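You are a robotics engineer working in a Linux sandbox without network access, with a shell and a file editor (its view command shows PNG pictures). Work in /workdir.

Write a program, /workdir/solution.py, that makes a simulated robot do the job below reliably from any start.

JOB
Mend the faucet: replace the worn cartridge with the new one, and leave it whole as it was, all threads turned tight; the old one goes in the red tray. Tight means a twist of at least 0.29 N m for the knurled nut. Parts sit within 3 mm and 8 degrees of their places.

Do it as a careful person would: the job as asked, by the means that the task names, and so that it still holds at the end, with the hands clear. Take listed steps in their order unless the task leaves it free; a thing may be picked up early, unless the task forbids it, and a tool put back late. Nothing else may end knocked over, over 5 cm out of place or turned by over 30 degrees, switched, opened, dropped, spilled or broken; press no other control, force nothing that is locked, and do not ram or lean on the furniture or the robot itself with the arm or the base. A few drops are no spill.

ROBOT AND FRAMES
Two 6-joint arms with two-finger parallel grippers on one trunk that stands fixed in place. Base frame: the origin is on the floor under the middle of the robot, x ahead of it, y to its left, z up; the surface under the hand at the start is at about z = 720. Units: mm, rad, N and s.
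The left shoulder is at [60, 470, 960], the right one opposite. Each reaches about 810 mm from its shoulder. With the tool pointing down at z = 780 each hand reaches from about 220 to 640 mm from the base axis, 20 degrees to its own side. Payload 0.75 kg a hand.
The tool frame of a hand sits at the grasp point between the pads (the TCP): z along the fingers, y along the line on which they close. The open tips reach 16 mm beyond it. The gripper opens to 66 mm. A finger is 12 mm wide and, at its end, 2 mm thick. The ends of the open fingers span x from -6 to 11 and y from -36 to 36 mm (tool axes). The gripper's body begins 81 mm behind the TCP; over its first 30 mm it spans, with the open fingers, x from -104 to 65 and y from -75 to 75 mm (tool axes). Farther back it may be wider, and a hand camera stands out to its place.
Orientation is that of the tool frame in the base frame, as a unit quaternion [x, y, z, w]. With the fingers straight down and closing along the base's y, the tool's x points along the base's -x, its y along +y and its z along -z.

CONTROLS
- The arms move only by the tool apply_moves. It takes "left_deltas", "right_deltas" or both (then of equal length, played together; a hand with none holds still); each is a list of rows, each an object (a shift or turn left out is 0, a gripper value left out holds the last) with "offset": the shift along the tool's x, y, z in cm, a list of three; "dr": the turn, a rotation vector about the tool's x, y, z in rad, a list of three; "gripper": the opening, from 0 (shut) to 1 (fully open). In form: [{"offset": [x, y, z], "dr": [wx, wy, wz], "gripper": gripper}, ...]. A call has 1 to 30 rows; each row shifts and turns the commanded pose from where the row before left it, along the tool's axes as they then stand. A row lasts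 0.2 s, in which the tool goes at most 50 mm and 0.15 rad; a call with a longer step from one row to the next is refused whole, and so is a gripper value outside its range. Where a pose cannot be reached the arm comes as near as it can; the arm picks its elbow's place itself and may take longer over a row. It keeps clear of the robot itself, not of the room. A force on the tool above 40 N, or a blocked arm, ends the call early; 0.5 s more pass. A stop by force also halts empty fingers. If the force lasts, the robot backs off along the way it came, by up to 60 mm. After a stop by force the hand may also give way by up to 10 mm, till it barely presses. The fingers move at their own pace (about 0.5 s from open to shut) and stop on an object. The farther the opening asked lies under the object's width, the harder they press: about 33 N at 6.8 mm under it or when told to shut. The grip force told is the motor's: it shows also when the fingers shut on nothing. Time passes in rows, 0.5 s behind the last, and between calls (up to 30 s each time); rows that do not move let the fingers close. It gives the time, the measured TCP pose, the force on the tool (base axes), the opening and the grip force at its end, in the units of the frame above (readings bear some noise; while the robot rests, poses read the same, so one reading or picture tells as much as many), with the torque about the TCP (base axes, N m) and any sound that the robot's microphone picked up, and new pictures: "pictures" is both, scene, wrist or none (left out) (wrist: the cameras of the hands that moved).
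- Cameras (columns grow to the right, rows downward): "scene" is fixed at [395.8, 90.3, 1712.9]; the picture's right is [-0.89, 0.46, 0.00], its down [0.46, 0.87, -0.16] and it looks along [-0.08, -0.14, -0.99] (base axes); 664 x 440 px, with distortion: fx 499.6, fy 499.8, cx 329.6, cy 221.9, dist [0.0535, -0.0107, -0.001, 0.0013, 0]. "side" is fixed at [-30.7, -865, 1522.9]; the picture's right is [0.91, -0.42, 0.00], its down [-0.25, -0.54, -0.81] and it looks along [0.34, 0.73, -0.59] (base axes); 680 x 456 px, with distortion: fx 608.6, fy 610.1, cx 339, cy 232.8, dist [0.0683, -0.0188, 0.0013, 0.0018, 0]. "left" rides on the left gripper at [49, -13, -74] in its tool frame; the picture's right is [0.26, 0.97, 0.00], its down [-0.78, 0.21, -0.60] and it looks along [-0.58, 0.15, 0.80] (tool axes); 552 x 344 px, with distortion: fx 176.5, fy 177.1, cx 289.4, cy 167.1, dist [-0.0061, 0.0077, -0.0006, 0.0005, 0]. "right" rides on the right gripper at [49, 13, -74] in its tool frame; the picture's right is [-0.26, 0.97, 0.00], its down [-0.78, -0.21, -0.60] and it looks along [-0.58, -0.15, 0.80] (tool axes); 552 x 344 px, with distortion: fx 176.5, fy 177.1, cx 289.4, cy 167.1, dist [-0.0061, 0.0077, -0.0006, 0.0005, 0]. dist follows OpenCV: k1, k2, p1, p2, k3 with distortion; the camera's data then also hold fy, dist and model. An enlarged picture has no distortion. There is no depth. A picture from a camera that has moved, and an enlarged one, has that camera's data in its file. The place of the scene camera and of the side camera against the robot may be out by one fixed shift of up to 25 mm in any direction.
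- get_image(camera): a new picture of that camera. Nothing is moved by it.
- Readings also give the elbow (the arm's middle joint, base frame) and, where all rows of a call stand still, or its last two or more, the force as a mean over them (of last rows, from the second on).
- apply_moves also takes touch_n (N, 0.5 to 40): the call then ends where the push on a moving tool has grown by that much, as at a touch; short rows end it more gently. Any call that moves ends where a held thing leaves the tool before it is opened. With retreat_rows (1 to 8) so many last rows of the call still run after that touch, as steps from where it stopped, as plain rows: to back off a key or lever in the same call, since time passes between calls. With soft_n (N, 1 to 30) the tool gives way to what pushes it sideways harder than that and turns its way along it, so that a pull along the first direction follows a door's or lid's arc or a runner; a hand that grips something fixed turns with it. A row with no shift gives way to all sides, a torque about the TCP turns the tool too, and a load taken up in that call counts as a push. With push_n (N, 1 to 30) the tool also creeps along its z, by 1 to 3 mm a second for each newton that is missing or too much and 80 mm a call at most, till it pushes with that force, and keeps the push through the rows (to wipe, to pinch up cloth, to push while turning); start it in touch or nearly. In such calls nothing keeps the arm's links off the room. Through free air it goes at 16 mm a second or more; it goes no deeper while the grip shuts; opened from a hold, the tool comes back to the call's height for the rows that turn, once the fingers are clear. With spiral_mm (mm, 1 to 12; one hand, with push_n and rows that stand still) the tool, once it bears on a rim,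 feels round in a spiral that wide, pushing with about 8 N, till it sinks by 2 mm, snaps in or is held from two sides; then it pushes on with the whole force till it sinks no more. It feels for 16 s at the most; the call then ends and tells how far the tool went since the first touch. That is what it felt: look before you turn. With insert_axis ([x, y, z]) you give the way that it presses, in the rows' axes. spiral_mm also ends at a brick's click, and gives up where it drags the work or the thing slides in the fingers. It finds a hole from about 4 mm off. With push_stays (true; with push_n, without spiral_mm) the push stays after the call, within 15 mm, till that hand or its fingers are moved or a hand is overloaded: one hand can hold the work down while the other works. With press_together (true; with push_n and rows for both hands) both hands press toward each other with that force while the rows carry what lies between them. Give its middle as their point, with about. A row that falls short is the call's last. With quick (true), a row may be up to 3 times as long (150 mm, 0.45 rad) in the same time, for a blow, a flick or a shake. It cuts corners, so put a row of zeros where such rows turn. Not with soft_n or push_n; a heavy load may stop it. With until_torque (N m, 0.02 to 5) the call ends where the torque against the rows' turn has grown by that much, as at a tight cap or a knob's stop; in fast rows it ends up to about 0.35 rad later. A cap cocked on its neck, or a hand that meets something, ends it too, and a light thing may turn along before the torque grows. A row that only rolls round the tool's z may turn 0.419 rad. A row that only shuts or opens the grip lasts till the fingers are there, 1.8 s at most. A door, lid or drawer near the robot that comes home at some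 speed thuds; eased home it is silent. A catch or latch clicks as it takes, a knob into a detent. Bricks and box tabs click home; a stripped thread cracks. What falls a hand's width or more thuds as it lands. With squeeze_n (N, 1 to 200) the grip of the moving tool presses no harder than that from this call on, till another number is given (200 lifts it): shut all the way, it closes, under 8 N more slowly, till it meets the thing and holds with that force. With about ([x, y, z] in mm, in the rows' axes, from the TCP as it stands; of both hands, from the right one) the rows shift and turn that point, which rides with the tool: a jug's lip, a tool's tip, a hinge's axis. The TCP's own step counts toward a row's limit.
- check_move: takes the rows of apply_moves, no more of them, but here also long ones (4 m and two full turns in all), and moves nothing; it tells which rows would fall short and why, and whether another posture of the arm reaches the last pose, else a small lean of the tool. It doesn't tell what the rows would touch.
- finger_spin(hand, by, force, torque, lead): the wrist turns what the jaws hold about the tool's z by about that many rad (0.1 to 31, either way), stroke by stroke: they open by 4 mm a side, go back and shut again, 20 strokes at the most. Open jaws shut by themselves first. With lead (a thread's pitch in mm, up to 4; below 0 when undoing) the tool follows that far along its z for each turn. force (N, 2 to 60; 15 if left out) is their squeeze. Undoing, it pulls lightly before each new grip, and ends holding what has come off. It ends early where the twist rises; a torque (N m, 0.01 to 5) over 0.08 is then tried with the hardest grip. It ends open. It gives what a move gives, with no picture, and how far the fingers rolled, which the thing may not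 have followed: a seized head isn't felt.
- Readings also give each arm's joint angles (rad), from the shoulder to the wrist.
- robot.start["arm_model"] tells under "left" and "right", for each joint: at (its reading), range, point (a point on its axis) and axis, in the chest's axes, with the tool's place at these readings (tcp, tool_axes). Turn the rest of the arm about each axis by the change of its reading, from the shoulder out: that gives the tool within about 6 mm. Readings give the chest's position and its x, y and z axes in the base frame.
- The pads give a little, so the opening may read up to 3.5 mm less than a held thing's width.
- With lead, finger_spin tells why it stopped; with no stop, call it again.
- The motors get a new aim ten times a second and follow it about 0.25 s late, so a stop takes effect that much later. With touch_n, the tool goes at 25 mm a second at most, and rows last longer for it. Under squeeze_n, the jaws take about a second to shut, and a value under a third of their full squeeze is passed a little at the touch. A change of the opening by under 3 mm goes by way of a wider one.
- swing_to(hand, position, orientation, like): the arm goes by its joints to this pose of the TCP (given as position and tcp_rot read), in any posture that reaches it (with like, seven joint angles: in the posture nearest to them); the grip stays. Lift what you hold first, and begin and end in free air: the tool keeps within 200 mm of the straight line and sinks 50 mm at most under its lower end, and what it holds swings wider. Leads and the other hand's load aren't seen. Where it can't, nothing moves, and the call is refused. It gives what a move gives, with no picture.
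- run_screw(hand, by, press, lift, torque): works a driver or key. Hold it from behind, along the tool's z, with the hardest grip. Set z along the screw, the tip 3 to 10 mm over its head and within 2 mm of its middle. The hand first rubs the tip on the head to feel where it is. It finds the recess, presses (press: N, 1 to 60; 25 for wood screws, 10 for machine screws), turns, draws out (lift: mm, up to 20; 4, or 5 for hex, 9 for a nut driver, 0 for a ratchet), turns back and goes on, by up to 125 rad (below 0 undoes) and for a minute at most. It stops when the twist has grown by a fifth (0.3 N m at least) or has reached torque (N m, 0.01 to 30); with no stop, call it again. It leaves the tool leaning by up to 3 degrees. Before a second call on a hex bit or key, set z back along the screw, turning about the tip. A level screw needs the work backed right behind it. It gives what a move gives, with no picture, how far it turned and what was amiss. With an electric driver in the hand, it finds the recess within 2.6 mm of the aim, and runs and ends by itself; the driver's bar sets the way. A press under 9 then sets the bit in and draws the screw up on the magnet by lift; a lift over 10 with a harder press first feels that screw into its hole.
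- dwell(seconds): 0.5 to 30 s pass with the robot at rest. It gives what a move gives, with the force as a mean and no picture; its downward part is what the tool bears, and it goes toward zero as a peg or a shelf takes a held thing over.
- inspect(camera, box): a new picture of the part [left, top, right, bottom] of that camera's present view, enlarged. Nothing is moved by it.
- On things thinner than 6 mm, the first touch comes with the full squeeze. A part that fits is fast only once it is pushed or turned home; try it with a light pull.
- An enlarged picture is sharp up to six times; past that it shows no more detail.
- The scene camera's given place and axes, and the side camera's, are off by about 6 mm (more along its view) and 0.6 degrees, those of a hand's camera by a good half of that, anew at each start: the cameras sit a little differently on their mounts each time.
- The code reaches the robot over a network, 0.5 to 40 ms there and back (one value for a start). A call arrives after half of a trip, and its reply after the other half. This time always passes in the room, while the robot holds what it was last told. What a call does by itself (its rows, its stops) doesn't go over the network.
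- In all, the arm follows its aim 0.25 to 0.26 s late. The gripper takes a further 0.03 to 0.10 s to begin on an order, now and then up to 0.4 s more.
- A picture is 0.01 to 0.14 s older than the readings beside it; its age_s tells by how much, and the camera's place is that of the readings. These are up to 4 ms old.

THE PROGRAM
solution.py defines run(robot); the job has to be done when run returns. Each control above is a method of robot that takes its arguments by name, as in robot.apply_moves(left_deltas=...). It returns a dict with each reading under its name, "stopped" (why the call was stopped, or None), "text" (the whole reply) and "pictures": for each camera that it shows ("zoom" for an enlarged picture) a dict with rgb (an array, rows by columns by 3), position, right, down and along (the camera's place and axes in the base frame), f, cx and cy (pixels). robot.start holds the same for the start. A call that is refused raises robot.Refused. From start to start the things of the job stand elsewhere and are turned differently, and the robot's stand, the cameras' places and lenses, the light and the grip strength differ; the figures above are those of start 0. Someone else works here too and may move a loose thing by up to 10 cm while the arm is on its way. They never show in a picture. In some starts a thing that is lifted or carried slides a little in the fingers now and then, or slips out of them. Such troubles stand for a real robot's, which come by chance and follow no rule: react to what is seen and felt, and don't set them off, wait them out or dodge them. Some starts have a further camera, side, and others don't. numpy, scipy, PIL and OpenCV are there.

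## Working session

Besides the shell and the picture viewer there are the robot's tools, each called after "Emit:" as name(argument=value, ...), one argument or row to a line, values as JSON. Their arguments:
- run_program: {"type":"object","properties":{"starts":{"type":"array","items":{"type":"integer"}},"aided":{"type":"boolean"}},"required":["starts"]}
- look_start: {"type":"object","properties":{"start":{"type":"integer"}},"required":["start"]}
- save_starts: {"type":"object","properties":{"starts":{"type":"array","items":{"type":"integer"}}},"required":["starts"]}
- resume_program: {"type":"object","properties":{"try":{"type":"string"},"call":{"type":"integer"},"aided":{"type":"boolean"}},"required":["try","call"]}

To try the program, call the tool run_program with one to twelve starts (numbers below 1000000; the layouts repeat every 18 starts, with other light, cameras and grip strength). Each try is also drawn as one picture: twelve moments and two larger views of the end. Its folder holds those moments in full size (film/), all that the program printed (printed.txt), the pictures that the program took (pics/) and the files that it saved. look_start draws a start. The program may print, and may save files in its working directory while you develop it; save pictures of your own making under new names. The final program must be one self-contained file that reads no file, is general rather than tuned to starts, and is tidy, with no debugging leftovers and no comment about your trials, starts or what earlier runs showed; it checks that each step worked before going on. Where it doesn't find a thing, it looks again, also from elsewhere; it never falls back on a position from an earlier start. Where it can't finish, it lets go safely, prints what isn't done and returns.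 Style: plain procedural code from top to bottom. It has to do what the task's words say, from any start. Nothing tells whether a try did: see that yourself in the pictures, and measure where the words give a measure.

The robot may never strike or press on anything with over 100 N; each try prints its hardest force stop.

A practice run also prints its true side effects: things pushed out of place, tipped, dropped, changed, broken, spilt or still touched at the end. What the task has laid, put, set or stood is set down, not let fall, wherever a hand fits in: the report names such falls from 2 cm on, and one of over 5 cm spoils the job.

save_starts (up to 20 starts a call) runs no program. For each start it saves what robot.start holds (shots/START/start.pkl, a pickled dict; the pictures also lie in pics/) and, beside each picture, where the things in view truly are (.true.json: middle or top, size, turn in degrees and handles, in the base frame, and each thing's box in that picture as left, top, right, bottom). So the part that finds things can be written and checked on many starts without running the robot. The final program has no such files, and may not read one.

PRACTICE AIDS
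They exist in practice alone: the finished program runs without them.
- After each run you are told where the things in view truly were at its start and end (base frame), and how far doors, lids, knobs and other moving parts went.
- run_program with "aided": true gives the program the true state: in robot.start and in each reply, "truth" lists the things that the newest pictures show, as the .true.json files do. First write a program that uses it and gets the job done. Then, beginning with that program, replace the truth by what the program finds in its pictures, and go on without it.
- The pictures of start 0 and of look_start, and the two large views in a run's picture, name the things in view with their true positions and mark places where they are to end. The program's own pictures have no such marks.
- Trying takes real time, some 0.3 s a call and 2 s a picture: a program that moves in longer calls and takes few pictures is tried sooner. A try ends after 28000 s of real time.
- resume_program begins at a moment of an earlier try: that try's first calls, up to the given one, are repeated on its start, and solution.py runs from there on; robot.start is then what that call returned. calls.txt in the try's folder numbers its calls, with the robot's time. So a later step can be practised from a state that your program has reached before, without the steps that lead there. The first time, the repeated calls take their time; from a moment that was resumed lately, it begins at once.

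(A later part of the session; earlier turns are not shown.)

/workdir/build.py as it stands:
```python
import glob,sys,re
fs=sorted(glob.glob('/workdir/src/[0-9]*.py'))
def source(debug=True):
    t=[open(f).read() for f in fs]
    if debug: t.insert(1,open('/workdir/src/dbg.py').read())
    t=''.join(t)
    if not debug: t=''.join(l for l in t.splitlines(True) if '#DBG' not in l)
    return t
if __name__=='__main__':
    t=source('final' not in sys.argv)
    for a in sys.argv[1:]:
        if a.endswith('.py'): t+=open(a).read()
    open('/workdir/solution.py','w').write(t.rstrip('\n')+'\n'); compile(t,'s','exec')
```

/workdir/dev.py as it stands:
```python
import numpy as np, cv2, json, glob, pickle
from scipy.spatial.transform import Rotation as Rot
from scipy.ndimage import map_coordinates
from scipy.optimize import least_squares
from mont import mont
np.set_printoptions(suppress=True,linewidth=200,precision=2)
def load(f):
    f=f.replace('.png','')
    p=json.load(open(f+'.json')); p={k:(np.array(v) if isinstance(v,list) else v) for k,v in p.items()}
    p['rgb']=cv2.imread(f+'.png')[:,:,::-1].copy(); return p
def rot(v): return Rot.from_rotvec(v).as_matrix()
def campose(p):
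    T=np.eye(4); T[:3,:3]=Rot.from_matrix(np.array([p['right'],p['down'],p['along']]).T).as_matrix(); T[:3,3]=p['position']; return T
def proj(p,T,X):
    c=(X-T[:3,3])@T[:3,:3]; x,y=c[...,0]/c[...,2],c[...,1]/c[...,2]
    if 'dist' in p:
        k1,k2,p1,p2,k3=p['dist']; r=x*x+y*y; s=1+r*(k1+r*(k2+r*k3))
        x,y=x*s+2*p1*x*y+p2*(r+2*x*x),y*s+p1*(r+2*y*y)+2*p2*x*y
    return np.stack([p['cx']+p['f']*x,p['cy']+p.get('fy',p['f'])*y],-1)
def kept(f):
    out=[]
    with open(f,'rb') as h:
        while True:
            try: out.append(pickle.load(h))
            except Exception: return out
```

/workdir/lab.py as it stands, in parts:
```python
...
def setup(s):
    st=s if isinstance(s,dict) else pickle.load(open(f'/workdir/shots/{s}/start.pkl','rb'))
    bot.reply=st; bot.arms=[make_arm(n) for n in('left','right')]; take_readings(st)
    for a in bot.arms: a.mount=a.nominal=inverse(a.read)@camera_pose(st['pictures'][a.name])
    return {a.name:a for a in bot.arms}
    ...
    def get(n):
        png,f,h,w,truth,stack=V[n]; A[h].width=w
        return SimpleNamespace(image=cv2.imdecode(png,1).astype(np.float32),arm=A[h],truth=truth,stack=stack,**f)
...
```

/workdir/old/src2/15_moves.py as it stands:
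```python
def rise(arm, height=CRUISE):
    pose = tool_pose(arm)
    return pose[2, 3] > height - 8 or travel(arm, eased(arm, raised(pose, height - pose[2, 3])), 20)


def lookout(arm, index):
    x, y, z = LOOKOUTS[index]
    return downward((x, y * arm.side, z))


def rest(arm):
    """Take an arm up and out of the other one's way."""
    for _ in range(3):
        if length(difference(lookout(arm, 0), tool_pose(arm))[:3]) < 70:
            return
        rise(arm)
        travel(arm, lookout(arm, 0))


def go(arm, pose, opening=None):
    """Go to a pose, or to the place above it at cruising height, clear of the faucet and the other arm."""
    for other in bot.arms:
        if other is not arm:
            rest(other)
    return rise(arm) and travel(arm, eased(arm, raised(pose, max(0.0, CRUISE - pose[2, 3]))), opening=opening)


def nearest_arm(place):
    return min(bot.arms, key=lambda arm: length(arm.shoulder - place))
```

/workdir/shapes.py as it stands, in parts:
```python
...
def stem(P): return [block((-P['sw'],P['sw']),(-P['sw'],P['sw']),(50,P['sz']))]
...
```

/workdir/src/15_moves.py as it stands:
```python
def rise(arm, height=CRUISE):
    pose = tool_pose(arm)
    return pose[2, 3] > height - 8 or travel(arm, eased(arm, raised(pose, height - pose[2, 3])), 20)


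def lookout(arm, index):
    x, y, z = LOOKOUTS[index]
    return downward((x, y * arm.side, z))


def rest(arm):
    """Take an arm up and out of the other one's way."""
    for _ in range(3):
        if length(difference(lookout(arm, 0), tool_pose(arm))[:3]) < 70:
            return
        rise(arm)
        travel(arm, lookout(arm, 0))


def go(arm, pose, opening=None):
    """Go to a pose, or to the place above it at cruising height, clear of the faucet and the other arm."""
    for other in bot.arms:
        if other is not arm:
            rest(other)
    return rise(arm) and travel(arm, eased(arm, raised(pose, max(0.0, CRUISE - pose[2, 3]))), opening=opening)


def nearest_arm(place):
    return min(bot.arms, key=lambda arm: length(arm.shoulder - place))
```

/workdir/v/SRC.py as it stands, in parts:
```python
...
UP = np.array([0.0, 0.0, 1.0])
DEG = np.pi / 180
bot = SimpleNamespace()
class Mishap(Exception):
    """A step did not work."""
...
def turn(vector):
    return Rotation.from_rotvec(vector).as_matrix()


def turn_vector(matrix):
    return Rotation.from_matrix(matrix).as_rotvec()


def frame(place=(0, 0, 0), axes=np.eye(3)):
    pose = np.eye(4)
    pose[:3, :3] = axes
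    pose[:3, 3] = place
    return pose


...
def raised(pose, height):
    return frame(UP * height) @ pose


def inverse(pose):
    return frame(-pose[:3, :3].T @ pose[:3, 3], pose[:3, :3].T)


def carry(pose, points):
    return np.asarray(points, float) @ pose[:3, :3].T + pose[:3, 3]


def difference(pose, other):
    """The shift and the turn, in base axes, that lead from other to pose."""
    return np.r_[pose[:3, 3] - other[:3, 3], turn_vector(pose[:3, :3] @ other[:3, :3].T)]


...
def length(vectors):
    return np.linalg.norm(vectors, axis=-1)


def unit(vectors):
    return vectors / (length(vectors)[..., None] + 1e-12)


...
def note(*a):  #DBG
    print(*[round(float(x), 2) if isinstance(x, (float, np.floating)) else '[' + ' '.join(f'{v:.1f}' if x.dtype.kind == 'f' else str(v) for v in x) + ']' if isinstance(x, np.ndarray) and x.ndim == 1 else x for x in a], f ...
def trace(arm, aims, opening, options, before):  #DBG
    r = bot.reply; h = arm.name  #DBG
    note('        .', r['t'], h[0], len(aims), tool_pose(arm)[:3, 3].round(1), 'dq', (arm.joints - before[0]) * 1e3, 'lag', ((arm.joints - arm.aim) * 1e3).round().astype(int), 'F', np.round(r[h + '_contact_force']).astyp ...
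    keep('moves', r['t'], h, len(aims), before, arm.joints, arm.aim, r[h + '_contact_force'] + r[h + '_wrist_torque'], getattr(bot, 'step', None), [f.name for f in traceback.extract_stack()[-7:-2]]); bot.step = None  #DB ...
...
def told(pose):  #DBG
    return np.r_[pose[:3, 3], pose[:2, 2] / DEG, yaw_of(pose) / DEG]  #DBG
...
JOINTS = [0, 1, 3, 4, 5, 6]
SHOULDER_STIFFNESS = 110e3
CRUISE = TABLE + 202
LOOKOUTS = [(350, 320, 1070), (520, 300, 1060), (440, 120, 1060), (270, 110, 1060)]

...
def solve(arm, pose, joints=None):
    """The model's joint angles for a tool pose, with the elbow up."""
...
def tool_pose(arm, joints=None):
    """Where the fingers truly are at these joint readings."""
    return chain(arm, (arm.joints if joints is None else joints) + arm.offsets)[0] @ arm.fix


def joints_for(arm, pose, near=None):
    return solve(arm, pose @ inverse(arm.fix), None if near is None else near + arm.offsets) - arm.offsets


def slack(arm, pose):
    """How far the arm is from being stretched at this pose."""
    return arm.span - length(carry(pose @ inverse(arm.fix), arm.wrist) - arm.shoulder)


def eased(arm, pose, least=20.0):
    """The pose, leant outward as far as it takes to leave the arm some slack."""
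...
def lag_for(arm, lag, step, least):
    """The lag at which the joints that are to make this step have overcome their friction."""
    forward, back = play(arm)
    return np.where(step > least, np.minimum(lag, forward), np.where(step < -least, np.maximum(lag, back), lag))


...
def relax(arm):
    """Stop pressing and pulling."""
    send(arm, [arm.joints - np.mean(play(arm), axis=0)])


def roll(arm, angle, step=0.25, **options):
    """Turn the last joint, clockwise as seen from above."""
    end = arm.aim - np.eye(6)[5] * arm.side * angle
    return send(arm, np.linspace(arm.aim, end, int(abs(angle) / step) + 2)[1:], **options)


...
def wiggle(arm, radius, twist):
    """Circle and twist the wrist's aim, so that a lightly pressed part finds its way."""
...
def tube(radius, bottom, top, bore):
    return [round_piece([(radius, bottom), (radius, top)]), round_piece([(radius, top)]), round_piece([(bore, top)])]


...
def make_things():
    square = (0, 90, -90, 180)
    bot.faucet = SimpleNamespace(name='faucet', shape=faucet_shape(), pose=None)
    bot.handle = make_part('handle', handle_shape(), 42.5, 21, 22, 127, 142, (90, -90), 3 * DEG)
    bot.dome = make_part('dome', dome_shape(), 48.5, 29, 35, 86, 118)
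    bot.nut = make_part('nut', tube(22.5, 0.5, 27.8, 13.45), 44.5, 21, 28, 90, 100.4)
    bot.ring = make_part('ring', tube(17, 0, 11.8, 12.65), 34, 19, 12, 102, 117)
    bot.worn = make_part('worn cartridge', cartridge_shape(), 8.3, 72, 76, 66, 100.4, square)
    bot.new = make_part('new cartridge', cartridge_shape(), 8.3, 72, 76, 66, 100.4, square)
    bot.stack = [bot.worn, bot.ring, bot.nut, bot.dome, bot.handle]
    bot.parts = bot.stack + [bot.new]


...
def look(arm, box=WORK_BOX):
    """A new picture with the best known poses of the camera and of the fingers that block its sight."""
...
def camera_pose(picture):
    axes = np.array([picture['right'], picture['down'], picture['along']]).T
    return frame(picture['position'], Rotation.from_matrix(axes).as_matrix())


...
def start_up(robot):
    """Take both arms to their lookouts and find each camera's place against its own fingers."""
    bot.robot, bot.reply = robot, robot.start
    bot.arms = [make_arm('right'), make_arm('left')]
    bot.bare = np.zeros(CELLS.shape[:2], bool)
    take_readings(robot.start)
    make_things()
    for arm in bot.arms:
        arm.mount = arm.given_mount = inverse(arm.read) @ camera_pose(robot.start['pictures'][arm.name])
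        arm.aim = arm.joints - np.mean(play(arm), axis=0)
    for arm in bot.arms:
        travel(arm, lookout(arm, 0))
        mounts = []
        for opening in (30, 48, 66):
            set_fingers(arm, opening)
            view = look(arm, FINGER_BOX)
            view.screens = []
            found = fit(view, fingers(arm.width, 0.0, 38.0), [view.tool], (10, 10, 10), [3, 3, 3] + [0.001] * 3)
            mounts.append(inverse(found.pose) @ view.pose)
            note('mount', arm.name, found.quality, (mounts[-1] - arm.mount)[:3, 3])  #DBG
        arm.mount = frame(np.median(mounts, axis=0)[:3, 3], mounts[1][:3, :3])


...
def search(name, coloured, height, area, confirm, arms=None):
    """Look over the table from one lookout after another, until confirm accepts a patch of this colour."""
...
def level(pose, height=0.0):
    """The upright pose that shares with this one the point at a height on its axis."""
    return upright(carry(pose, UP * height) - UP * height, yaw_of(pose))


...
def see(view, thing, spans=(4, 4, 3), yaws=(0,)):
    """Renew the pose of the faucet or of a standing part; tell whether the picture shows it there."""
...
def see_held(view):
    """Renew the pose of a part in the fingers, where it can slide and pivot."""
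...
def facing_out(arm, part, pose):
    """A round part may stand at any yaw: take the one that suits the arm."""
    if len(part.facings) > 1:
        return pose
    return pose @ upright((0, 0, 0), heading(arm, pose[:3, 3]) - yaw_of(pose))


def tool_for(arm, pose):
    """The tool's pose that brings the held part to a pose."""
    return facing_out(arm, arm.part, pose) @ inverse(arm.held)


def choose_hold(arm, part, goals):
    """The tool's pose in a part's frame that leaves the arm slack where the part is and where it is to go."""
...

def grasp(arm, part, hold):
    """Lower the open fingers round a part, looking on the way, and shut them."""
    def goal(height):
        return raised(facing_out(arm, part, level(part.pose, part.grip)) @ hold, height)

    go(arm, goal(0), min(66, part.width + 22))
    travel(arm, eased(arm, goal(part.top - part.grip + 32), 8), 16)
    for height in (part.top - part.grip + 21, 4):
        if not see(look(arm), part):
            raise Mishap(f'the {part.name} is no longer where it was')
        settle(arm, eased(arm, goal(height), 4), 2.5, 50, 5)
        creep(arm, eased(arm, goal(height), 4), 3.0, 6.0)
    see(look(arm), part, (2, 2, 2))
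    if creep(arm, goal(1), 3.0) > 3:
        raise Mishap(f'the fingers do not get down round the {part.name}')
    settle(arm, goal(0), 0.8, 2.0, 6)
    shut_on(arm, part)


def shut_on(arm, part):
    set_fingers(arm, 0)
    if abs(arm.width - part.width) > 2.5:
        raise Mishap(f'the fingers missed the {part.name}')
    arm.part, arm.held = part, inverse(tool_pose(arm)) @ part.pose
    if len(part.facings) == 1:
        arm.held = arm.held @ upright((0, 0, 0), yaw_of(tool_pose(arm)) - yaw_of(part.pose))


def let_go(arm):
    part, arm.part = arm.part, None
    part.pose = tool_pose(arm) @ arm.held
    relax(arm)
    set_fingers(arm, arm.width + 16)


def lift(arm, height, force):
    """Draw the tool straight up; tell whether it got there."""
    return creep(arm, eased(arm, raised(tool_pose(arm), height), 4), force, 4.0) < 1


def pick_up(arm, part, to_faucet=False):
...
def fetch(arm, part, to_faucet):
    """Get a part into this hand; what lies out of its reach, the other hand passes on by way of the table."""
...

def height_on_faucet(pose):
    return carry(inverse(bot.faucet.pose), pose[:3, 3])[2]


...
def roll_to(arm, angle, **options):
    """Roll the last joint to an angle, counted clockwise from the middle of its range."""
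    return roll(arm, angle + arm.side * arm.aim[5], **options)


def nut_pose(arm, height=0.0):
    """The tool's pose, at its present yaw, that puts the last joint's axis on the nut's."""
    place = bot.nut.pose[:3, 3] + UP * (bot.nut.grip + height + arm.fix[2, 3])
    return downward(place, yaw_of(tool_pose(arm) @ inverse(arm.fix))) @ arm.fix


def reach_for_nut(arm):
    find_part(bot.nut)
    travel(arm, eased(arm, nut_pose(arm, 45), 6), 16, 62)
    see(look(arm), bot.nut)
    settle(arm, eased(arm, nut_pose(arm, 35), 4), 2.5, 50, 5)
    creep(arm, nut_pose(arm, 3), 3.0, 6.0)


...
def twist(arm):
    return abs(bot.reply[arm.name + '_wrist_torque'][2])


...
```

```bash
cd /workdir && cat > ed.py <<'E'
import re,glob
def files(): return sorted(glob.glob('/workdir/src/*.py'))
def sub(a,b,n=1):
    hit=[f for f in files() if a in open(f).read()]; c=sum(open(f).read().count(a) for f in hit); assert c==n,(a,c)
    for f in hit: t=open(f).read(); open(f,'w').write(t.replace(a,b))
def put(text,after=None):
    """replace top-level functions by name; new ones go behind the one before"""
    for body in re.split(r'(?m)^(?=def )',text.strip('\n'))[1:]:
        name=re.match(r'def (\w+)',body)[1]; body=body.rstrip('\n')+'\n\n\n'
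        pat=lambda n:re.compile(r'(?ms)^def %s\(.*?(?=^\S|\Z)'%n)
        hit=[f for f in files() if pat(name).search(open(f).read())]
        if hit: t=open(hit[0]).read(); open(hit[0],'w').write(pat(name).sub(lambda m:body,t,1))
        else:
            f=[f for f in files() if pat(after).search(open(f).read())][0]; t=open(f).read(); open(f,'w').write(pat(after).sub(lambda m:m[0].rstrip('\n')+'\n\n\n'+body,t,1))
        after=name
def drop(*names):
    for n in names:
        p=re.compile(r'(?ms)^def %s\(.*?(?=^\S|\Z)'%n); f=[f for f in files() if p.search(open(f).read())][0]; t=open(f).read(); open(f,'w').write(p.sub('',t,1))
E
python3 - <<'E'
from ed import *
sub("SHOULDER_STIFFNESS = 110e3\n","SHOULDER_STIFFNESS = 110e3\nLEAST_ELBOW = 0.37\n")
sub("""tube(17, 0, 11.8, 12.65), 34, 19, 12, 102, 117)""","""tube(17.43, 0, 12.07, 12.94), 34, 21, 12, 102, 117)""")
sub("8.3, 72, 76, 66","8.3, 73, 76, 66",2)
sub("44.5, 21, 28, 90","44.5, 23, 28, 90")
sub("42.5, 21, 22, 127, 142","42.5, 22, 22, 125.5, 142")
put('''
def chain(arm, joints, tip=np.eye(4)):
    """The pose of a frame on the tool at these joint angles by the maker's model, and its Jacobian."""
    pose, axes, points = np.eye(4), [], []
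    for axis, point, step in zip(arm.axes, arm.points, turn(arm.axes * (joints - arm.zero)[:, None])):
        axes.append(pose[:3, :3] @ axis)
        points.append(carry(pose, point))
        pose = pose @ frame(point - step @ point, step)
    pose = pose @ arm.tool @ tip
    return pose, np.c_[np.cross(axes, pose[:3, 3] - np.array(points)), axes].T

def play(arm):
    """The lags at which the joints follow their aims forward and back."""
    return np.array([-2, 1, -2, -3, -4, -3]) / 1000, np.array([2, 7 + 0.07 * arm.out, 16, 3, 4, 3]) / 1000

def strain(arm):
    """How hard the tool pulls upward at the least; below zero, how hard it presses down."""
    lag, (forward, back) = (arm.joints - arm.aim)[1], play(arm)
    return (lag - np.clip(lag, forward[1] - 0.006, back[1] + 0.008)) * SHOULDER_STIFFNESS / arm.out

def take_readings(reply):
    """Note the joint angles, made finer by the tool's position."""
    bot.reply = reply
    bot.sounds += reply.get('heard') or ''
    for arm in bot.arms:
        joints, place = np.array(reply[arm.name + '_joint angles'])[JOINTS], np.array(reply[arm.name + '_position'])
        pose, jacobian = chain(arm, joints)
        rates = jacobian[:3]
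        arm.joints = joints + rates.T @ np.linalg.solve(rates @ rates.T + 150 ** 2 * np.eye(3), place - pose[:3, 3])
        arm.out = length((place - arm.shoulder)[:2])
        arm.width = reply[arm.name + '_width']

def send(arm, aims, opening=None, **options):
    """Lead the arm's aim through a list of joint angles; tell why it stopped, if it did."""
    path = [arm.aim]
    for aim in aims:
        aim = aim + max(0.0, LEAST_ELBOW - aim[2]) * np.array([0, -0.5, 1, 0, -0.5, 0])
        rolling = np.abs(aim - path[-1])[:5].max() < 1e-3
        step = difference(chain(arm, aim)[0], chain(arm, path[-1])[0])
        count = int(max(length(step[:3]) / 45, length(step[3:]) / (0.3 if rolling else 0.135))) + 1
        path += list(np.linspace(path[-1], aim, count + 1)[1:])
    for first in range(0, len(path) - 1, 30):
        poses = [chain(arm, aim)[0] for aim in path[first:first + 31]]
        steps = [inverse(before) @ after for before, after in zip(poses, poses[1:])]
        rows = [{'offset': (step[:3, 3] / 10).round(6).tolist(), 'dr': turn_vector(step[:3, :3]).round(7).tolist()}
                for step in steps]
        if opening is not None:
            rows[0]['gripper'] = float(np.clip(opening / 66, 0, 1))
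        before = (arm.joints, arm.aim)  #DBG
        take_readings(bot.robot.apply_moves(**{arm.name + '_deltas': rows}, **options))
        arm.aim, stopped = path[first + len(rows)], bot.reply['stopped']
        trace(arm, rows, opening, options, before)  #DBG
        if stopped:
            set_aim(arm, arm.joints - np.mean(play(arm), axis=0))
        if arm.part and (arm.width < arm.part.width / 2 or 'left the tool' in (stopped or '')):
            part, arm.part = arm.part, None
            part.pose = tool_pose(arm) @ arm.held
            raise Mishap(f'the {part.name} slipped out of the fingers')
        if stopped:
            return stopped
    return None

def set_aim(arm, aim):
    """The aim cannot be read, and rows only change it; this sets it outright."""
    pose, arm.aim = chain(arm, aim)[0], aim
    try:
        take_readings(bot.robot.swing_to(
            hand=arm.name, position=pose[:3, 3].tolist(), like=np.insert(aim, 2, 0.0).tolist(),
            orientation=Rotation.from_matrix(pose[:3, :3]).as_quat().tolist()))
        note('      set_aim', bot.reply['t'], ((arm.joints - arm.aim) * 1e3).round().astype(int), bot.reply['stopped'] or '', bot.reply.get('heard') or '')  #DBG
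    except bot.robot.Refused as refusal:
        print(f'The {arm.name} arm keeps its aim: {refusal}')

def travel(arm, pose, pace=32.0, opening=None):
    """Move the tool along a straight line through free air."""
    for pace in (pace, pace / 2, pace / 4):
        start, origin = arm.joints, tool_pose(arm)
        change = joints_for(arm, pose) - start
        way = pose[:3, 3] - origin[:3, 3]
        angle = abs(change[0] - change[5]) + abs(change[3]) + abs(change[[1, 2, 4]].sum())
        count = int(max(length(way) / pace, angle / 0.11, abs(change[2]) / 0.1)) + 3
        least = min(slack(arm, origin), slack(arm, pose)) - 0.5
        shares = np.cumsum(np.r_[0.5, np.ones(count - 3), 0.6, 0.3, 0.1])
        joints, lag, aims = start, arm.joints - arm.aim, []
        for share in shares / shares[-1]:
            guess = start + share * change
            between = frame(origin[:3, 3] + share * way, tool_pose(arm, guess)[:3, :3])
            step = joints_for(arm, eased(arm, between, least), guess) - joints
            joints, lag = joints + step, lag_for(arm, lag, step, 0.0005)
            aims += [joints - lag] if aims else [start - lag, joints - lag]
        if not send(arm, aims, opening):
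            note('      travel', difference(pose, tool_pose(arm)) * [1, 1, 1, 57, 57, 57])  #DBG
            return
    raise Mishap(f'the {arm.name} arm is blocked')

def foot(arm):
    """The point to steer by, in the tool frame: the foot of the held part, or else the grasp point."""
    return frame(arm.held[:3, 3]) if arm.part else np.eye(4)

def error_to(arm, pose):
    return difference(pose @ foot(arm), tool_pose(arm) @ foot(arm))

def nudge(arm, pose, rise):
    """One small step that changes the height by rise and steers the rest toward the pose.

    The shoulder makes the change of height, so that its lag tells what resists."""
    error = error_to(arm, pose)
    jacobian = chain(arm, arm.joints + arm.offsets, arm.fix @ foot(arm))[1]
    ways = np.eye(6)[:, [0, 1, 4, 5]]
    ways[2, 1] = 0.5
    step = ways @ np.linalg.solve(jacobian[[0, 1, 2, 5]] @ ways, [0.7 * error[0], 0.7 * error[1], rise, 0.7 * error[5]])
    tilt = (error - jacobian @ step)[3:5]
    righting = np.linalg.solve(jacobian, np.r_[0, 0, 0, 0.5 * unit(tilt) * max(0, length(tilt) - 0.008), 0])
    step += righting / max(1.0, np.abs(righting).max() / 0.02)
    step /= max(1.0, np.abs(step).max() / 0.04)
    forward, back = play(arm)
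    spare = np.array([0.008, 1.0, 0.2, 0.012, 0.02, 0.03])
    lag = np.clip(arm.joints - arm.aim, forward - spare, back + spare)
    ready = lag_for(arm, lag, -rise * np.eye(6)[1], 0)
    start = arm.joints - (ready if abs(ready[1] - lag[1]) > 0.009 else lag)
    note('      nudge', error * [1, 1, 1, 57, 57, 57], 'rise', rise, 'step', (step * 1e3).round(1), 'strain', strain(arm))  #DBG
    bot.step = step  #DBG
    aims = np.linspace(start, start + step, int(abs(rise) / 2) + 2)
    send(arm, aims if np.abs(start - arm.aim).max() > 0.01 else aims[1:])

def settle(arm, pose, across=1.0, height=50.0, tries=6):
    """Nudge the tool to the pose in free air."""
    for _ in range(tries):
        error = error_to(arm, pose)
        if length(error[:2]) < across and abs(error[2]) < height and length(error[3:]) < 0.018 + across / 150:
            break
        nudge(arm, pose, np.clip(0.5 * error[2], -2.5, 2.5) * (abs(error[2]) > height))
    note('      settled', error_to(arm, pose) * [1, 1, 1, 57, 57, 57], _)  #DBG

def creep(arm, pose, force, pace=3.0):
    """Go up or down to the pose in short steps; return what is left of the way when this force resists.

    A force above zero is a pull, on a way up; one below zero is a push, on a way down."""
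    way = np.sign(force)
    for _ in range(70):
        left = way * error_to(arm, pose)[2]
        if left < 1.0 or strain(arm) / force > 1:
            break
        nudge(arm, pose, way * min(pace, left + 0.5))
    note('      crept', error_to(arm, pose) * [1, 1, 1, 57, 57, 57], 'strain', strain(arm))  #DBG
    return left

def rise(arm):
    pose = tool_pose(arm)
    if pose[2, 3] < CRUISE - 8:
        travel(arm, eased(arm, raised(pose, CRUISE - pose[2, 3])), 20)

def rest(arm):
    """Take an arm up and out of the other one's way."""
    if length(difference(lookout(arm, 0), tool_pose(arm))[:3]) > 70:
        rise(arm)
        travel(arm, lookout(arm, 0))

def go(arm, pose, opening=None):
    """Go to a pose, or to the place above it at cruising height, clear of the faucet and the other arm."""
    for other in bot.arms:
        if other is not arm:
            rest(other)
    rise(arm)
    travel(arm, eased(arm, raised(pose, max(0.0, CRUISE - pose[2, 3]))), opening=opening)
    set_aim(arm, arm.aim)

def see_faucet(view):
    if not (see(view, bot.faucet) or see(view, bot.faucet, (20, 20, 0), range(-15, 16, 3))):
        raise Mishap('the faucet is no longer where it was')

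def see_on_faucet(view, part):
    """Measure the topmost part; return its pose on the faucet."""
    see_faucet(view)
    if not see(view, part, (3, 3, 6)):
        raise Mishap(f'the {part.name} does not sit on the faucet')
    note('   ON', part.name, told(inverse(bot.faucet.pose) @ part.pose))  #DBG
    return inverse(bot.faucet.pose) @ part.pose
''')
drop('swing')
t=open('src/15_moves.py').read(); i=t.index('def see_faucet'); j=t.index('def nearest_arm'); new=t[i:j]; open('src/15_moves.py','w').write(t[:i]+t[j:]); put(new,'see')
sub("    bot.robot, bot.reply = robot, robot.start\n","    bot.robot, bot.reply, bot.sounds = robot, robot.start, ''\n")
sub("""        arm.mount = arm.given_mount = inverse(arm.read) @ camera_pose(robot.start['pictures'][arm.name])
        arm.aim = arm.joints - np.mean(play(arm), axis=0)
""","""        tool = frame(robot.start[arm.name + '_position'], chain(arm, arm.joints)[0][:3, :3])
        arm.mount = arm.given_mount = inverse(tool) @ camera_pose(robot.start['pictures'][arm.name])
        arm.aim = arm.joints - np.mean(play(arm), axis=0)
""")
put('''
def grasp(arm, part, hold):
    """Lower the open fingers round a part, looking on the way, and shut them."""
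    def goal(height):
        return eased(arm, raised(facing_out(arm, part, level(part.pose, part.grip)) @ hold, height), 4)

    def check(spans):
        view = look(arm)
        if part in bot.stack:
            see_on_faucet(view, part)
        elif not see(view, part, spans):
            raise Mishap(f'the {part.name} is no longer where it was')

    go(arm, goal(0), min(66, part.width + 22))
    travel(arm, goal(part.top - part.grip + 32), 16)
    check((8, 8, 6))
    settle(arm, goal(20), 2.5)
    creep(arm, goal(7), -2.0, 6.0)
    check((3, 3, 3))
    if creep(arm, goal(1.5), -2.0, 2.0) > 3:
        raise Mishap(f'the fingers do not get down round the {part.name}')
    settle(arm, goal(0), 0.8, 3.0)
    shut_on(arm, part)

def pick_up(arm, part, to_faucet=False):
    note('== pick_up', arm.name, part.name, bot.reply['t'])  #DBG
    if part is bot.nut and part in bot.stack:
        undo_nut(arm)
    else:
        goals = [raised(bot.faucet.pose, part.rim)] if to_faucet or part in bot.stack else []
        grasp(arm, part, choose_hold(arm, part, goals))
    if part in bot.stack:
        draw_off(arm)
    rise(arm)
    see_held(look(arm))

def held_height(arm):
    """How far the held part's foot is above the faucet's."""
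    return carry(inverse(bot.faucet.pose) @ tool_pose(arm), arm.held[:3, 3])[2]

def draw_off(arm):
    """Lift the held part off the faucet, till it is clear of the cartridge's stem."""
    part = arm.part
    for force in (7.0, 10.0, 14.0):
        if lift(arm, part.rim + 3 - held_height(arm), force):
            break
        wiggle(arm, 4.0, 2 * DEG)
    else:
        raise Mishap(f'the {part.name} does not come off')
    if part is not bot.stack[0]:
        lift(arm, 146 - held_height(arm), 6.0)
    bot.stack.remove(part)

def put_down(arm, spot):
    """Lower the held part until it stands, and leave it there."""
    note('== put_down', arm.name, arm.part.name, bot.reply['t'], told(spot))  #DBG
    part = arm.part
    see_held(look(arm))
    settle(arm, tool_for(arm, raised(spot, 20)), 4.0)
    if not 1 < creep(arm, tool_for(arm, raised(spot, -18)), -1.5) < 30:
        raise Mishap(f'the {part.name} found no level ground')
    let_go(arm)
    see(look(arm), part)
    lift(arm, part.top - part.grip + 20, 6.0)
    rise(arm)

def lower_onto_faucet(arm, depth):
    """Line the held part up by sight, then let it feel its way down till its foot is at this height."""
    part = arm.part
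    note('== lower', arm.name, part.name, bot.reply['t'])  #DBG

    def goal(height):
        return eased(arm, tool_for(arm, bot.faucet.pose @ frame(UP * height)), 4)

    def measure():
        view = look(arm)
        if not see_held(view):
            raise Mishap(f'the {part.name} is askew in the fingers')
        see_faucet(view)

    go(arm, goal(0))
    measure()
    clear = 152 if bot.stack else part.rim + 14
    travel(arm, goal(clear + 5), 12)
    settle(arm, goal(clear), 1.5)
    bot.stack.append(part)
    creep(arm, goal(part.rim + 10), -1.0, 5.0)
    for _ in range(4):
        measure()
        for height in (6, 3.5):
            creep(arm, goal(part.rim + height), -0.5, 1.5)
            settle(arm, goal(part.rim + height), 0.45, tries=4)
        creep(arm, goal(part.rim - 1), -0.3, 1.5)
        for size in (3, 5, 8, 0):
            creep(arm, raised(tool_pose(arm), depth - 1 - held_height(arm)), -1.0, 2.5)
            note('   feel', size, told(inverse(bot.faucet.pose) @ tool_pose(arm) @ arm.held))  #DBG
            if held_height(arm) < depth + 1.5:
                return
            if size:
                wiggle(arm, size, size * DEG)
        lift(arm, part.rim + 7 - held_height(arm), 7.0)
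    raise Mishap(f'the {part.name} did not go into its place')

def put_on(part):
    arm = nearest_arm(bot.faucet.pose[:3, 3])
    fetch(arm, part, True)
    lower_onto_faucet(arm, part.seat[2, 3] + THREAD * (part in (bot.nut, bot.dome)))
    creep(arm, raised(tool_pose(arm), -10), -7.0 if part in (bot.dome, bot.handle) else -2.0, 4.0)
    note('   pressed', told(inverse(bot.faucet.pose) @ tool_pose(arm) @ arm.held))  #DBG
    let_go(arm)
    see_on_faucet(look(arm), part)
    if part is not bot.nut:
        lift(arm, part.top - part.grip + 20, 6.0)

def regrip_nut(arm, angle):
    """Roll the open fingers to an angle, centre them on the nut and shut them; return the nut's turn from its seat."""
    roll_to(arm, angle)
    height = see_on_faucet(look(arm), bot.nut)[2, 3]
    settle(arm, nut_pose(arm), 0.7, 4.0, 8)
    shut_on(arm, bot.nut)
    relax(arm)
    return (height - bot.nut.seat[2, 3]) / PITCH * 2 * np.pi

def undo_nut(arm):
    """Unscrew the nut, no farther than it takes, and end holding it."""
    limit = arm.roll_limit - 0.2
    travel(arm, eased(arm, nut_pose(arm, 45), 6), 16, 62)
    see_on_faucet(look(arm), bot.nut)
    settle(arm, eased(arm, nut_pose(arm, 35), 4), 2.5)
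    creep(arm, nut_pose(arm, 4), -2.0, 6.0)
    for _ in range(8):
        left = THREAD / PITCH * 2 * np.pi - regrip_nut(arm, limit)
        if left > 2 * limit - 0.5:
            roll_to(arm, -limit)
        for angle in np.arange(limit - max(left, 0.0) - 0.5, -limit, -0.8):
            roll_to(arm, angle)
            if lift(arm, 6, 5.0):
                return
            relax(arm)
        let_go(arm)
    raise Mishap('the nut does not come off')

def tighten_nut(arm):
    """Screw the nut down, the last bit in small steps, until it resists the wanted twist."""
    note('== tighten', bot.reply['t'])  #DBG
    limit = arm.roll_limit - 0.2
    for _ in range(8):
        left = regrip_nut(arm, -limit)
        creep(arm, raised(tool_pose(arm), -5), -0.5)
        stopped = roll(arm, np.clip(left - 1.0, 0.1, 2 * limit - 0.3), step=0.2, until_torque=0.3)
        firm = 0
        while (stopped or left < 2 * limit) and firm < 2 and -arm.side * arm.aim[5] < limit:
            roll(arm, np.interp(twist(arm), [0.15, TIGHT], [8, 1]) * DEG)
            firm = firm + 1 if twist(arm) > TIGHT else 0
        let_go(arm)
        if firm == 2:
            see_on_faucet(look(arm), bot.nut)
            lift(arm, 28, 6.0)
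            return
    raise Mishap('the nut does not get tight')
''')
drop('reach_for_nut','height_on_faucet')
sub("the job\n\n","the job\n\nPITCH = 1.5\nTHREAD = 4.5\nTIGHT = 0.5\n\n\n")
sub("44.5, 23, 28, 90,","44.5, 23, 28, 89.8,")
E
python3 build.py; grep -n "arm.read" src/*.py; sed -i 's/bot.reply=st;/bot.reply=st; bot.sounds="";/; s/inverse(a.read)/inverse(chain(a,a.joints)[0])/' lab.py; python3 -c "
from lab import *
print(repr([r for r in open('runs/020_start0/log.txt') if 'HEARD' in r][0][-30:]))"
```

```text
'0.02 w 48.3 33.0  HEARD pop  \n'
```

Emit:
run_program(
  starts=[1,3,5,8,9,11,16,17],
  aided=true,
)

```text
start 1: the program ran to its end; ended at 341 s after 260 calls; force stops 8, the hardest at 40 N; side effects: mx nut is still touched; picture: runs/023_start1/film.png
truly, at the start (base frame, mm): new cartridge middle [285.0, -169.0, 758.0], turned 55.0 degrees; faucet handle middle [445.0, -2.0, 862.0], turned -90.0 degrees; dome cover middle [445.0, -36.0, 826.0], turned -90.0 degrees; scrap top [348.0, 283.0, 724.0], turned -117.0 degrees; spare faucet middle [445.0, 20.0, 770.0], turned -90.0 degrees; red tray middle [348.0, 283.0, 728.0], turned -117.0 degrees
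truly, at the end (base frame, mm): new cartridge middle [285.0, -169.0, 758.0], turned 55.0 degrees; pressure ring middle [444.0, -38.0, 828.0], turned -91.0 degrees; faucet handle middle [375.0, -239.0, 737.0], turned -91.0 degrees; knurled nut middle [443.0, -38.0, 828.0], turned -112.0 degrees; dome cover middle [263.0, -276.0, 739.0], turned -94.0 degrees; worn cartridge middle [442.0, -38.0, 824.0], turned -91.0 degrees; scrap top [348.0, 283.0, 724.0], turned -117.0 degrees; spare faucet middle [445.0, 17.0, 770.0], turned -91.0 degrees; white tray middle [549.0, -262.0, 728.0], turned -79.0 degrees; faucet leaflet middle [726.0, 77.0, 853.0], turned -103.0 degrees; red tray middle [348.0, 283.0, 728.0], turned -117.0 degrees
truly, parts that move: green welcome box left inner wall turns from 90 (shut) to 0 (open) degrees: 0 at the start, 0 to 0 on the way, 0 at the end; green welcome box left wall top turns from 90 (shut) to 0 (open) degrees: 0 at the start, 0 to 0 on the way, 0 at the end
not done: the right arm is blocked

start 3: the program ran to its end; ended at 755 s after 602 calls; force stops 0; side effects: none; picture: runs/023_start3/film.png
truly, at the start (base frame, mm): new cartridge middle [284.0, -101.0, 758.0], turned 93.0 degrees; faucet handle middle [395.0, -52.0, 862.0], turned -90.0 degrees; dome cover middle [395.0, -86.0, 826.0], turned -90.0 degrees; scrap top [383.0, 197.0, 724.0], turned -82.0 degrees; red tray middle [383.0, 197.0, 728.0], turned -82.0 degrees; spare faucet middle [395.0, -30.0, 770.0], turned -90.0 degrees; faucet leaflet middle [605.0, 20.0, 853.0], turned -94.0 degrees; white tray middle [444.0, -307.0, 728.0], turned -89.0 degrees
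truly, at the end (base frame, mm): new cartridge middle [394.0, -86.0, 824.0], turned -90.0 degrees; pressure ring middle [396.0, -85.0, 828.0], turned -87.0 degrees; faucet handle middle [272.0, -239.0, 737.0], turned -90.0 degrees; knurled nut middle [435.0, -467.0, 734.0], turned -80.0 degrees; dome cover middle [325.0, -447.0, 739.0], turned -134.0 degrees; worn cartridge middle [380.0, 194.0, 762.0], turned -92.0 degrees; scrap top [383.0, 196.0, 724.0], turned -82.0 degrees; spare faucet middle [395.0, -31.0, 770.0], turned -90.0 degrees; faucet leaflet middle [605.0, 20.0, 853.0], turned -94.0 degrees; white tray middle [444.0, -307.0, 728.0], turned -89.0 degrees; red tray middle [383.0, 196.0, 728.0], turned -82.0 degrees; side rail middle [390.0, 561.0, 742.0], turned 0.0 degrees; side rail middle [390.0, 615.0, 742.0], turned 0.0 degrees
truly, parts that move: green welcome box left inner wall turns from 90 (shut) to 0 (open) degrees: 0 at the start, 0 to 0 on the way, 0 at the end; green welcome box left wall top turns from 90 (shut) to 0 (open) degrees: 0 at the start, 0 to 0 on the way, 0 at the end; green welcome box left outer wall turns from 90 (shut) to 0 (open) degrees: -0 at the start, -0 to -0 on the way, -0 at the end; green welcome box left back ear turns from 90 (shut) to 0 (open) degrees: 0 at the start, 0 to 0 on the way, 0 at the end; green welcome box left front ear turns from 90 (shut) to 0 (open) degrees: -0 at the start, -0 to -0 on the way, -0 at the end; green welcome box left lid wing turns from 90 (shut) to 0 (open) degrees: 0 at the start, 0 to 0 on the way, 0 at the end
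not done: the nut is not on the faucet

start 5: the program ran to its end; ended at 130 s after 86 calls; force stops 0; side effects: none; picture: runs/023_start5/film.png
truly, at the start (base frame, mm): new cartridge middle [450.0, -216.0, 758.0], turned 179.0 degrees; faucet handle middle [445.0, -52.0, 862.0], turned -90.0 degrees; dome cover middle [445.0, -86.0, 826.0], turned -90.0 degrees; scrap top [399.0, 251.0, 724.0], turned -80.0 degrees; spare faucet middle [445.0, -30.0, 770.0], turned -90.0 degrees; red tray middle [399.0, 251.0, 728.0], turned -80.0 degrees
truly, at the end (base frame, mm): new cartridge middle [450.0, -216.0, 758.0], turned 179.0 degrees; pressure ring middle [445.0, -86.0, 828.0], turned -90.0 degrees; faucet handle middle [287.0, 65.0, 737.0], turned 118.0 degrees; dome cover middle [445.0, -86.0, 826.0], turned -90.0 degrees; worn cartridge middle [444.0, -86.0, 824.0], turned -90.0 degrees; scrap top [399.0, 251.0, 724.0], turned -80.0 degrees; spare faucet middle [445.0, -30.0, 770.0], turned -90.0 degrees; faucet leaflet middle [645.0, 21.0, 853.0], turned -85.0 degrees; white tray middle [515.0, -357.0, 728.0], turned -56.0 degrees; red tray middle [399.0, 251.0, 728.0], turned -80.0 degrees; side rail middle [440.0, 561.0, 742.0], turned 0.0 degrees
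not done: the handle slipped out of the fingers

start 8: the program ran to its end; ended at 361 s after 269 calls; force stops 0; side effects: mx nut is still touched; picture: runs/023_start8/film.png
truly, at the start (base frame, mm): new cartridge middle [287.0, -191.0, 758.0], turned -69.0 degrees; faucet handle middle [395.0, -102.0, 862.0], turned -90.0 degrees; dome cover middle [395.0, -136.0, 826.0], turned -90.0 degrees; scrap top [326.0, 256.0, 724.0], turned -110.0 degrees; spare faucet middle [395.0, -80.0, 770.0], turned -90.0 degrees; white tray middle [360.0, -346.0, 728.0], turned -59.0 degrees; red tray middle [326.0, 256.0, 728.0], turned -110.0 degrees
truly, at the end (base frame, mm): new cartridge middle [287.0, -191.0, 758.0], turned -69.0 degrees; pressure ring middle [391.0, -139.0, 828.0], turned -93.0 degrees; faucet handle middle [547.0, -353.0, 737.0], turned -93.0 degrees; knurled nut middle [229.0, -134.0, 764.0], turned -7.0 degrees; dome cover middle [241.0, -259.0, 739.0], turned -86.0 degrees; worn cartridge middle [391.0, -139.0, 824.0], turned -93.0 degrees; scrap top [326.0, 256.0, 724.0], turned -110.0 degrees; spare faucet middle [394.0, -84.0, 770.0], turned -93.0 degrees; white tray middle [360.0, -346.0, 728.0], turned -59.0 degrees; red tray middle [326.0, 256.0, 728.0], turned -110.0 degrees; side rail middle [390.0, 511.0, 742.0], turned 0.0 degrees; side rail middle [390.0, 565.0, 742.0], turned 0.0 degrees; faucet leaflet middle [664.0, -62.0, 853.0], turned -107.0 degrees
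truly, parts that move: green welcome box left inner wall turns from 90 (shut) to 0 (open) degrees: 0 at the start, 0 to 0 on the way, 0 at the end; green welcome box left lid wing turns from 90 (shut) to 0 (open) degrees: 0 at the start, 0 to 0 on the way, 0 at the end; green welcome box left back ear turns from 90 (shut) to 0 (open) degrees: 0 at the start, 0 to 0 on the way, 0 at the end; green welcome box left wall top turns from 90 (shut) to 0 (open) degrees: 0 at the start, 0 to 0 on the way, 0 at the end; green welcome box left outer wall turns from 90 (shut) to 0 (open) degrees: -0 at the start, -0 to -0 on the way, -0 at the end
not done: the nut found no level ground

start 9: the program ran to its end; ended at 704 s after 567 calls; force stops 0; side effects: none; picture: runs/023_start9/film.png
truly, at the start (base frame, mm): new cartridge middle [479.0, -188.0, 758.0], turned -73.0 degrees; faucet handle middle [395.0, -2.0, 862.0], turned -90.0 degrees; dome cover middle [395.0, -36.0, 826.0], turned -90.0 degrees; scrap top [408.0, 347.0, 724.0], turned -91.0 degrees; spare faucet middle [395.0, 20.0, 770.0], turned -90.0 degrees; white tray middle [337.0, -271.0, 728.0], turned -60.0 degrees; red tray middle [408.0, 347.0, 728.0], turned -91.0 degrees; faucet leaflet middle [647.0, -93.0, 853.0], turned -90.0 degrees
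truly, at the end (base frame, mm): new cartridge middle [394.0, -36.0, 824.0], turned -92.0 degrees; pressure ring middle [396.0, -36.0, 828.0], turned -80.0 degrees; faucet handle middle [499.0, -356.0, 737.0], turned -88.0 degrees; knurled nut middle [393.0, -421.0, 734.0], turned -76.0 degrees; dome cover middle [265.0, -147.0, 739.0], turned -83.0 degrees; worn cartridge middle [404.0, 344.0, 762.0], turned -89.0 degrees; scrap top [408.0, 347.0, 724.0], turned -91.0 degrees; spare faucet middle [395.0, 19.0, 770.0], turned -90.0 degrees; faucet leaflet middle [647.0, -93.0, 853.0], turned -90.0 degrees; white tray middle [337.0, -271.0, 728.0], turned -60.0 degrees; red tray middle [408.0, 347.0, 728.0], turned -91.0 degrees; side rail middle [390.0, 611.0, 742.0], turned 0.0 degrees
truly, parts that move: green welcome box left inner wall turns from 90 (shut) to 0 (open) degrees: 0 at the start, 0 to 0 on the way, 0 at the end; green welcome box left lid wing turns from 90 (shut) to 0 (open) degrees: 0 at the start, 0 to 0 on the way, 0 at the end; green welcome box left back ear turns from 90 (shut) to 0 (open) degrees: 0 at the start, 0 to 0 on the way, 0 at the end; green welcome box left wall top turns from 90 (shut) to 0 (open) degrees: 0 at the start, 0 to 0 on the way, 0 at the end; green welcome box left outer wall turns from 90 (shut) to 0 (open) degrees: -0 at the start, -0 to -0 on the way, -0 at the end; green welcome box left front ear turns from 90 (shut) to 0 (open) degrees: -0 at the start, -0 to -0 on the way, -0 at the end; green welcome box tuck flap turns from 90 (shut) to 0 (open) degrees: -0 at the start, -0 to -0 on the way, -0 at the end
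not done: the nut is not on the faucet

start 11: the program ran to its end; ended at 750 s after 608 calls; force stops 2, the hardest at 40 N; side effects: none; picture: runs/023_start11/film.png
truly, at the start (base frame, mm): new cartridge middle [556.0, -273.0, 758.0], turned 89.0 degrees; faucet handle middle [495.0, -52.0, 862.0], turned -90.0 degrees; dome cover middle [495.0, -86.0, 826.0], turned -90.0 degrees; scrap top [517.0, 275.0, 724.0], turned -84.0 degrees; spare faucet middle [495.0, -30.0, 770.0], turned -90.0 degrees; white tray middle [402.0, -368.0, 728.0], turned -80.0 degrees; red tray middle [517.0, 275.0, 728.0], turned -84.0 degrees
truly, at the end (base frame, mm): new cartridge middle [491.0, -89.0, 824.0], turned -93.0 degrees; pressure ring middle [492.0, -89.0, 828.0], turned -92.0 degrees; faucet handle middle [316.0, -83.0, 737.0], turned -93.0 degrees; knurled nut middle [570.0, -467.0, 734.0], turned -69.0 degrees; dome cover middle [302.0, -223.0, 739.0], turned -86.0 degrees; worn cartridge middle [523.0, 274.0, 762.0], turned -91.0 degrees; scrap top [517.0, 275.0, 724.0], turned -84.0 degrees; spare faucet middle [494.0, -34.0, 770.0], turned -93.0 degrees; faucet leaflet middle [765.0, 20.0, 853.0], turned -82.0 degrees; white tray middle [402.0, -368.0, 728.0], turned -80.0 degrees; red tray middle [517.0, 275.0, 728.0], turned -84.0 degrees; side rail middle [490.0, 561.0, 742.0], turned 0.0 degrees
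truly, parts that move: green welcome box left inner wall turns from 90 (shut) to 0 (open) degrees: 0 at the start, 0 to 0 on the way, 0 at the end; green welcome box left lid wing turns from 90 (shut) to 0 (open) degrees: 0 at the start, 0 to 0 on the way, 0 at the end; green welcome box left wall top turns from 90 (shut) to 0 (open) degrees: 0 at the start, 0 to 0 on the way, 0 at the end; green welcome box left back ear turns from 90 (shut) to 0 (open) degrees: 0 at the start, 0 to 0 on the way, 0 at the end; green welcome box left outer wall turns from 90 (shut) to 0 (open) degrees: -0 at the start, -0 to -0 on the way, -0 at the end; green welcome box left front ear turns from 90 (shut) to 0 (open) degrees: -0 at the start, -0 to -0 on the way, -0 at the end; green welcome box back wall turns from 90 (shut) to 0 (open) degrees: -0 at the start, -0 to -0 on the way, -0 at the end
not done: the nut is not on the faucet

start 16: the program ran to its end; ended at 380 s after 287 calls; force stops 15, the hardest at 40 N; side effects: mx nut is still touched; picture: runs/023_start16/film.png
truly, at the start (base frame, mm): new cartridge middle [450.0, -254.0, 762.0], turned -77.0 degrees; faucet handle middle [445.0, 48.0, 862.0], turned -90.0 degrees; dome cover middle [445.0, 14.0, 826.0], turned -90.0 degrees; scrap top [311.0, 305.0, 724.0], turned -96.0 degrees; spare faucet middle [445.0, 70.0, 770.0], turned -90.0 degrees; white tray middle [451.0, -254.0, 728.0], turned -77.0 degrees; red tray middle [311.0, 305.0, 728.0], turned -96.0 degrees; faucet leaflet middle [666.0, -18.0, 853.0], turned -93.0 degrees
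truly, at the end (base frame, mm): new cartridge middle [450.0, -254.0, 762.0], turned -77.0 degrees; pressure ring middle [444.0, 14.0, 828.0], turned -90.0 degrees; faucet handle middle [533.0, 327.0, 737.0], turned -87.0 degrees; knurled nut middle [444.0, 14.0, 828.0], turned -102.0 degrees; dome cover middle [298.0, 119.0, 739.0], turned -96.0 degrees; worn cartridge middle [443.0, 14.0, 824.0], turned -90.0 degrees; scrap top [311.0, 305.0, 724.0], turned -96.0 degrees; spare faucet middle [445.0, 69.0, 770.0], turned -90.0 degrees; faucet leaflet middle [666.0, -18.0, 853.0], turned -93.0 degrees; white tray middle [451.0, -254.0, 728.0], turned -77.0 degrees; red tray middle [311.0, 305.0, 728.0], turned -96.0 degrees; tea packet middle [430.0, -540.0, 731.0], turned -82.0 degrees
not done: the left arm is blocked

start 17: the program ran to its end; ended at 339 s after 252 calls; force stops 0; side effects: mx nut is still touched; picture: runs/023_start17/film.png
truly, at the start (base frame, mm): new cartridge middle [467.0, -249.0, 758.0], turned 162.0 degrees; faucet handle middle [395.0, -102.0, 862.0], turned -90.0 degrees; dome cover middle [395.0, -136.0, 826.0], turned -90.0 degrees; scrap top [369.0, 240.0, 724.0], turned -87.0 degrees; white tray middle [421.0, -379.0, 728.0], turned -80.0 degrees; spare faucet middle [395.0, -80.0, 770.0], turned -90.0 degrees; red tray middle [369.0, 240.0, 728.0], turned -87.0 degrees; faucet leaflet middle [651.0, -36.0, 853.0], turned -77.0 degrees
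truly, at the end (base frame, mm): new cartridge middle [467.0, -249.0, 758.0], turned 162.0 degrees; pressure ring middle [393.0, -139.0, 828.0], turned -92.0 degrees; faucet handle middle [260.0, -253.0, 737.0], turned -90.0 degrees; knurled nut middle [235.0, -149.0, 754.0], turned -10.0 degrees; dome cover middle [492.0, -524.0, 739.0], turned -142.0 degrees; worn cartridge middle [392.0, -139.0, 824.0], turned -92.0 degrees; scrap top [369.0, 240.0, 724.0], turned -87.0 degrees; spare faucet middle [395.0, -84.0, 770.0], turned -92.0 degrees; white tray middle [421.0, -379.0, 728.0], turned -80.0 degrees; red tray middle [369.0, 240.0, 728.0], turned -87.0 degrees; side rail middle [390.0, 511.0, 742.0], turned 0.0 degrees; side rail middle [390.0, 565.0, 742.0], turned 0.0 degrees; faucet leaflet middle [651.0, -36.0, 853.0], turned -77.0 degrees
truly, parts that move: green welcome box left inner wall turns from 90 (shut) to 0 (open) degrees: 0 at the start, 0 to 0 on the way, 0 at the end; green welcome box left lid wing turns from 90 (shut) to 0 (open) degrees: 0 at the start, 0 to 0 on the way, 0 at the end; green welcome box left back ear turns from 90 (shut) to 0 (open) degrees: 0 at the start, 0 to 0 on the way, 0 at the end; green welcome box left wall top turns from 90 (shut) to 0 (open) degrees: 0 at the start, 0 to 0 on the way, 0 at the end; green welcome box left outer wall turns from 90 (shut) to 0 (open) degrees: -0 at the start, -0 to -0 on the way, -0 at the end; green welcome box left front ear turns from 90 (shut) to 0 (open) degrees: -0 at the start, -0 to -0 on the way, -0 at the end
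not done: the nut found no level ground
```

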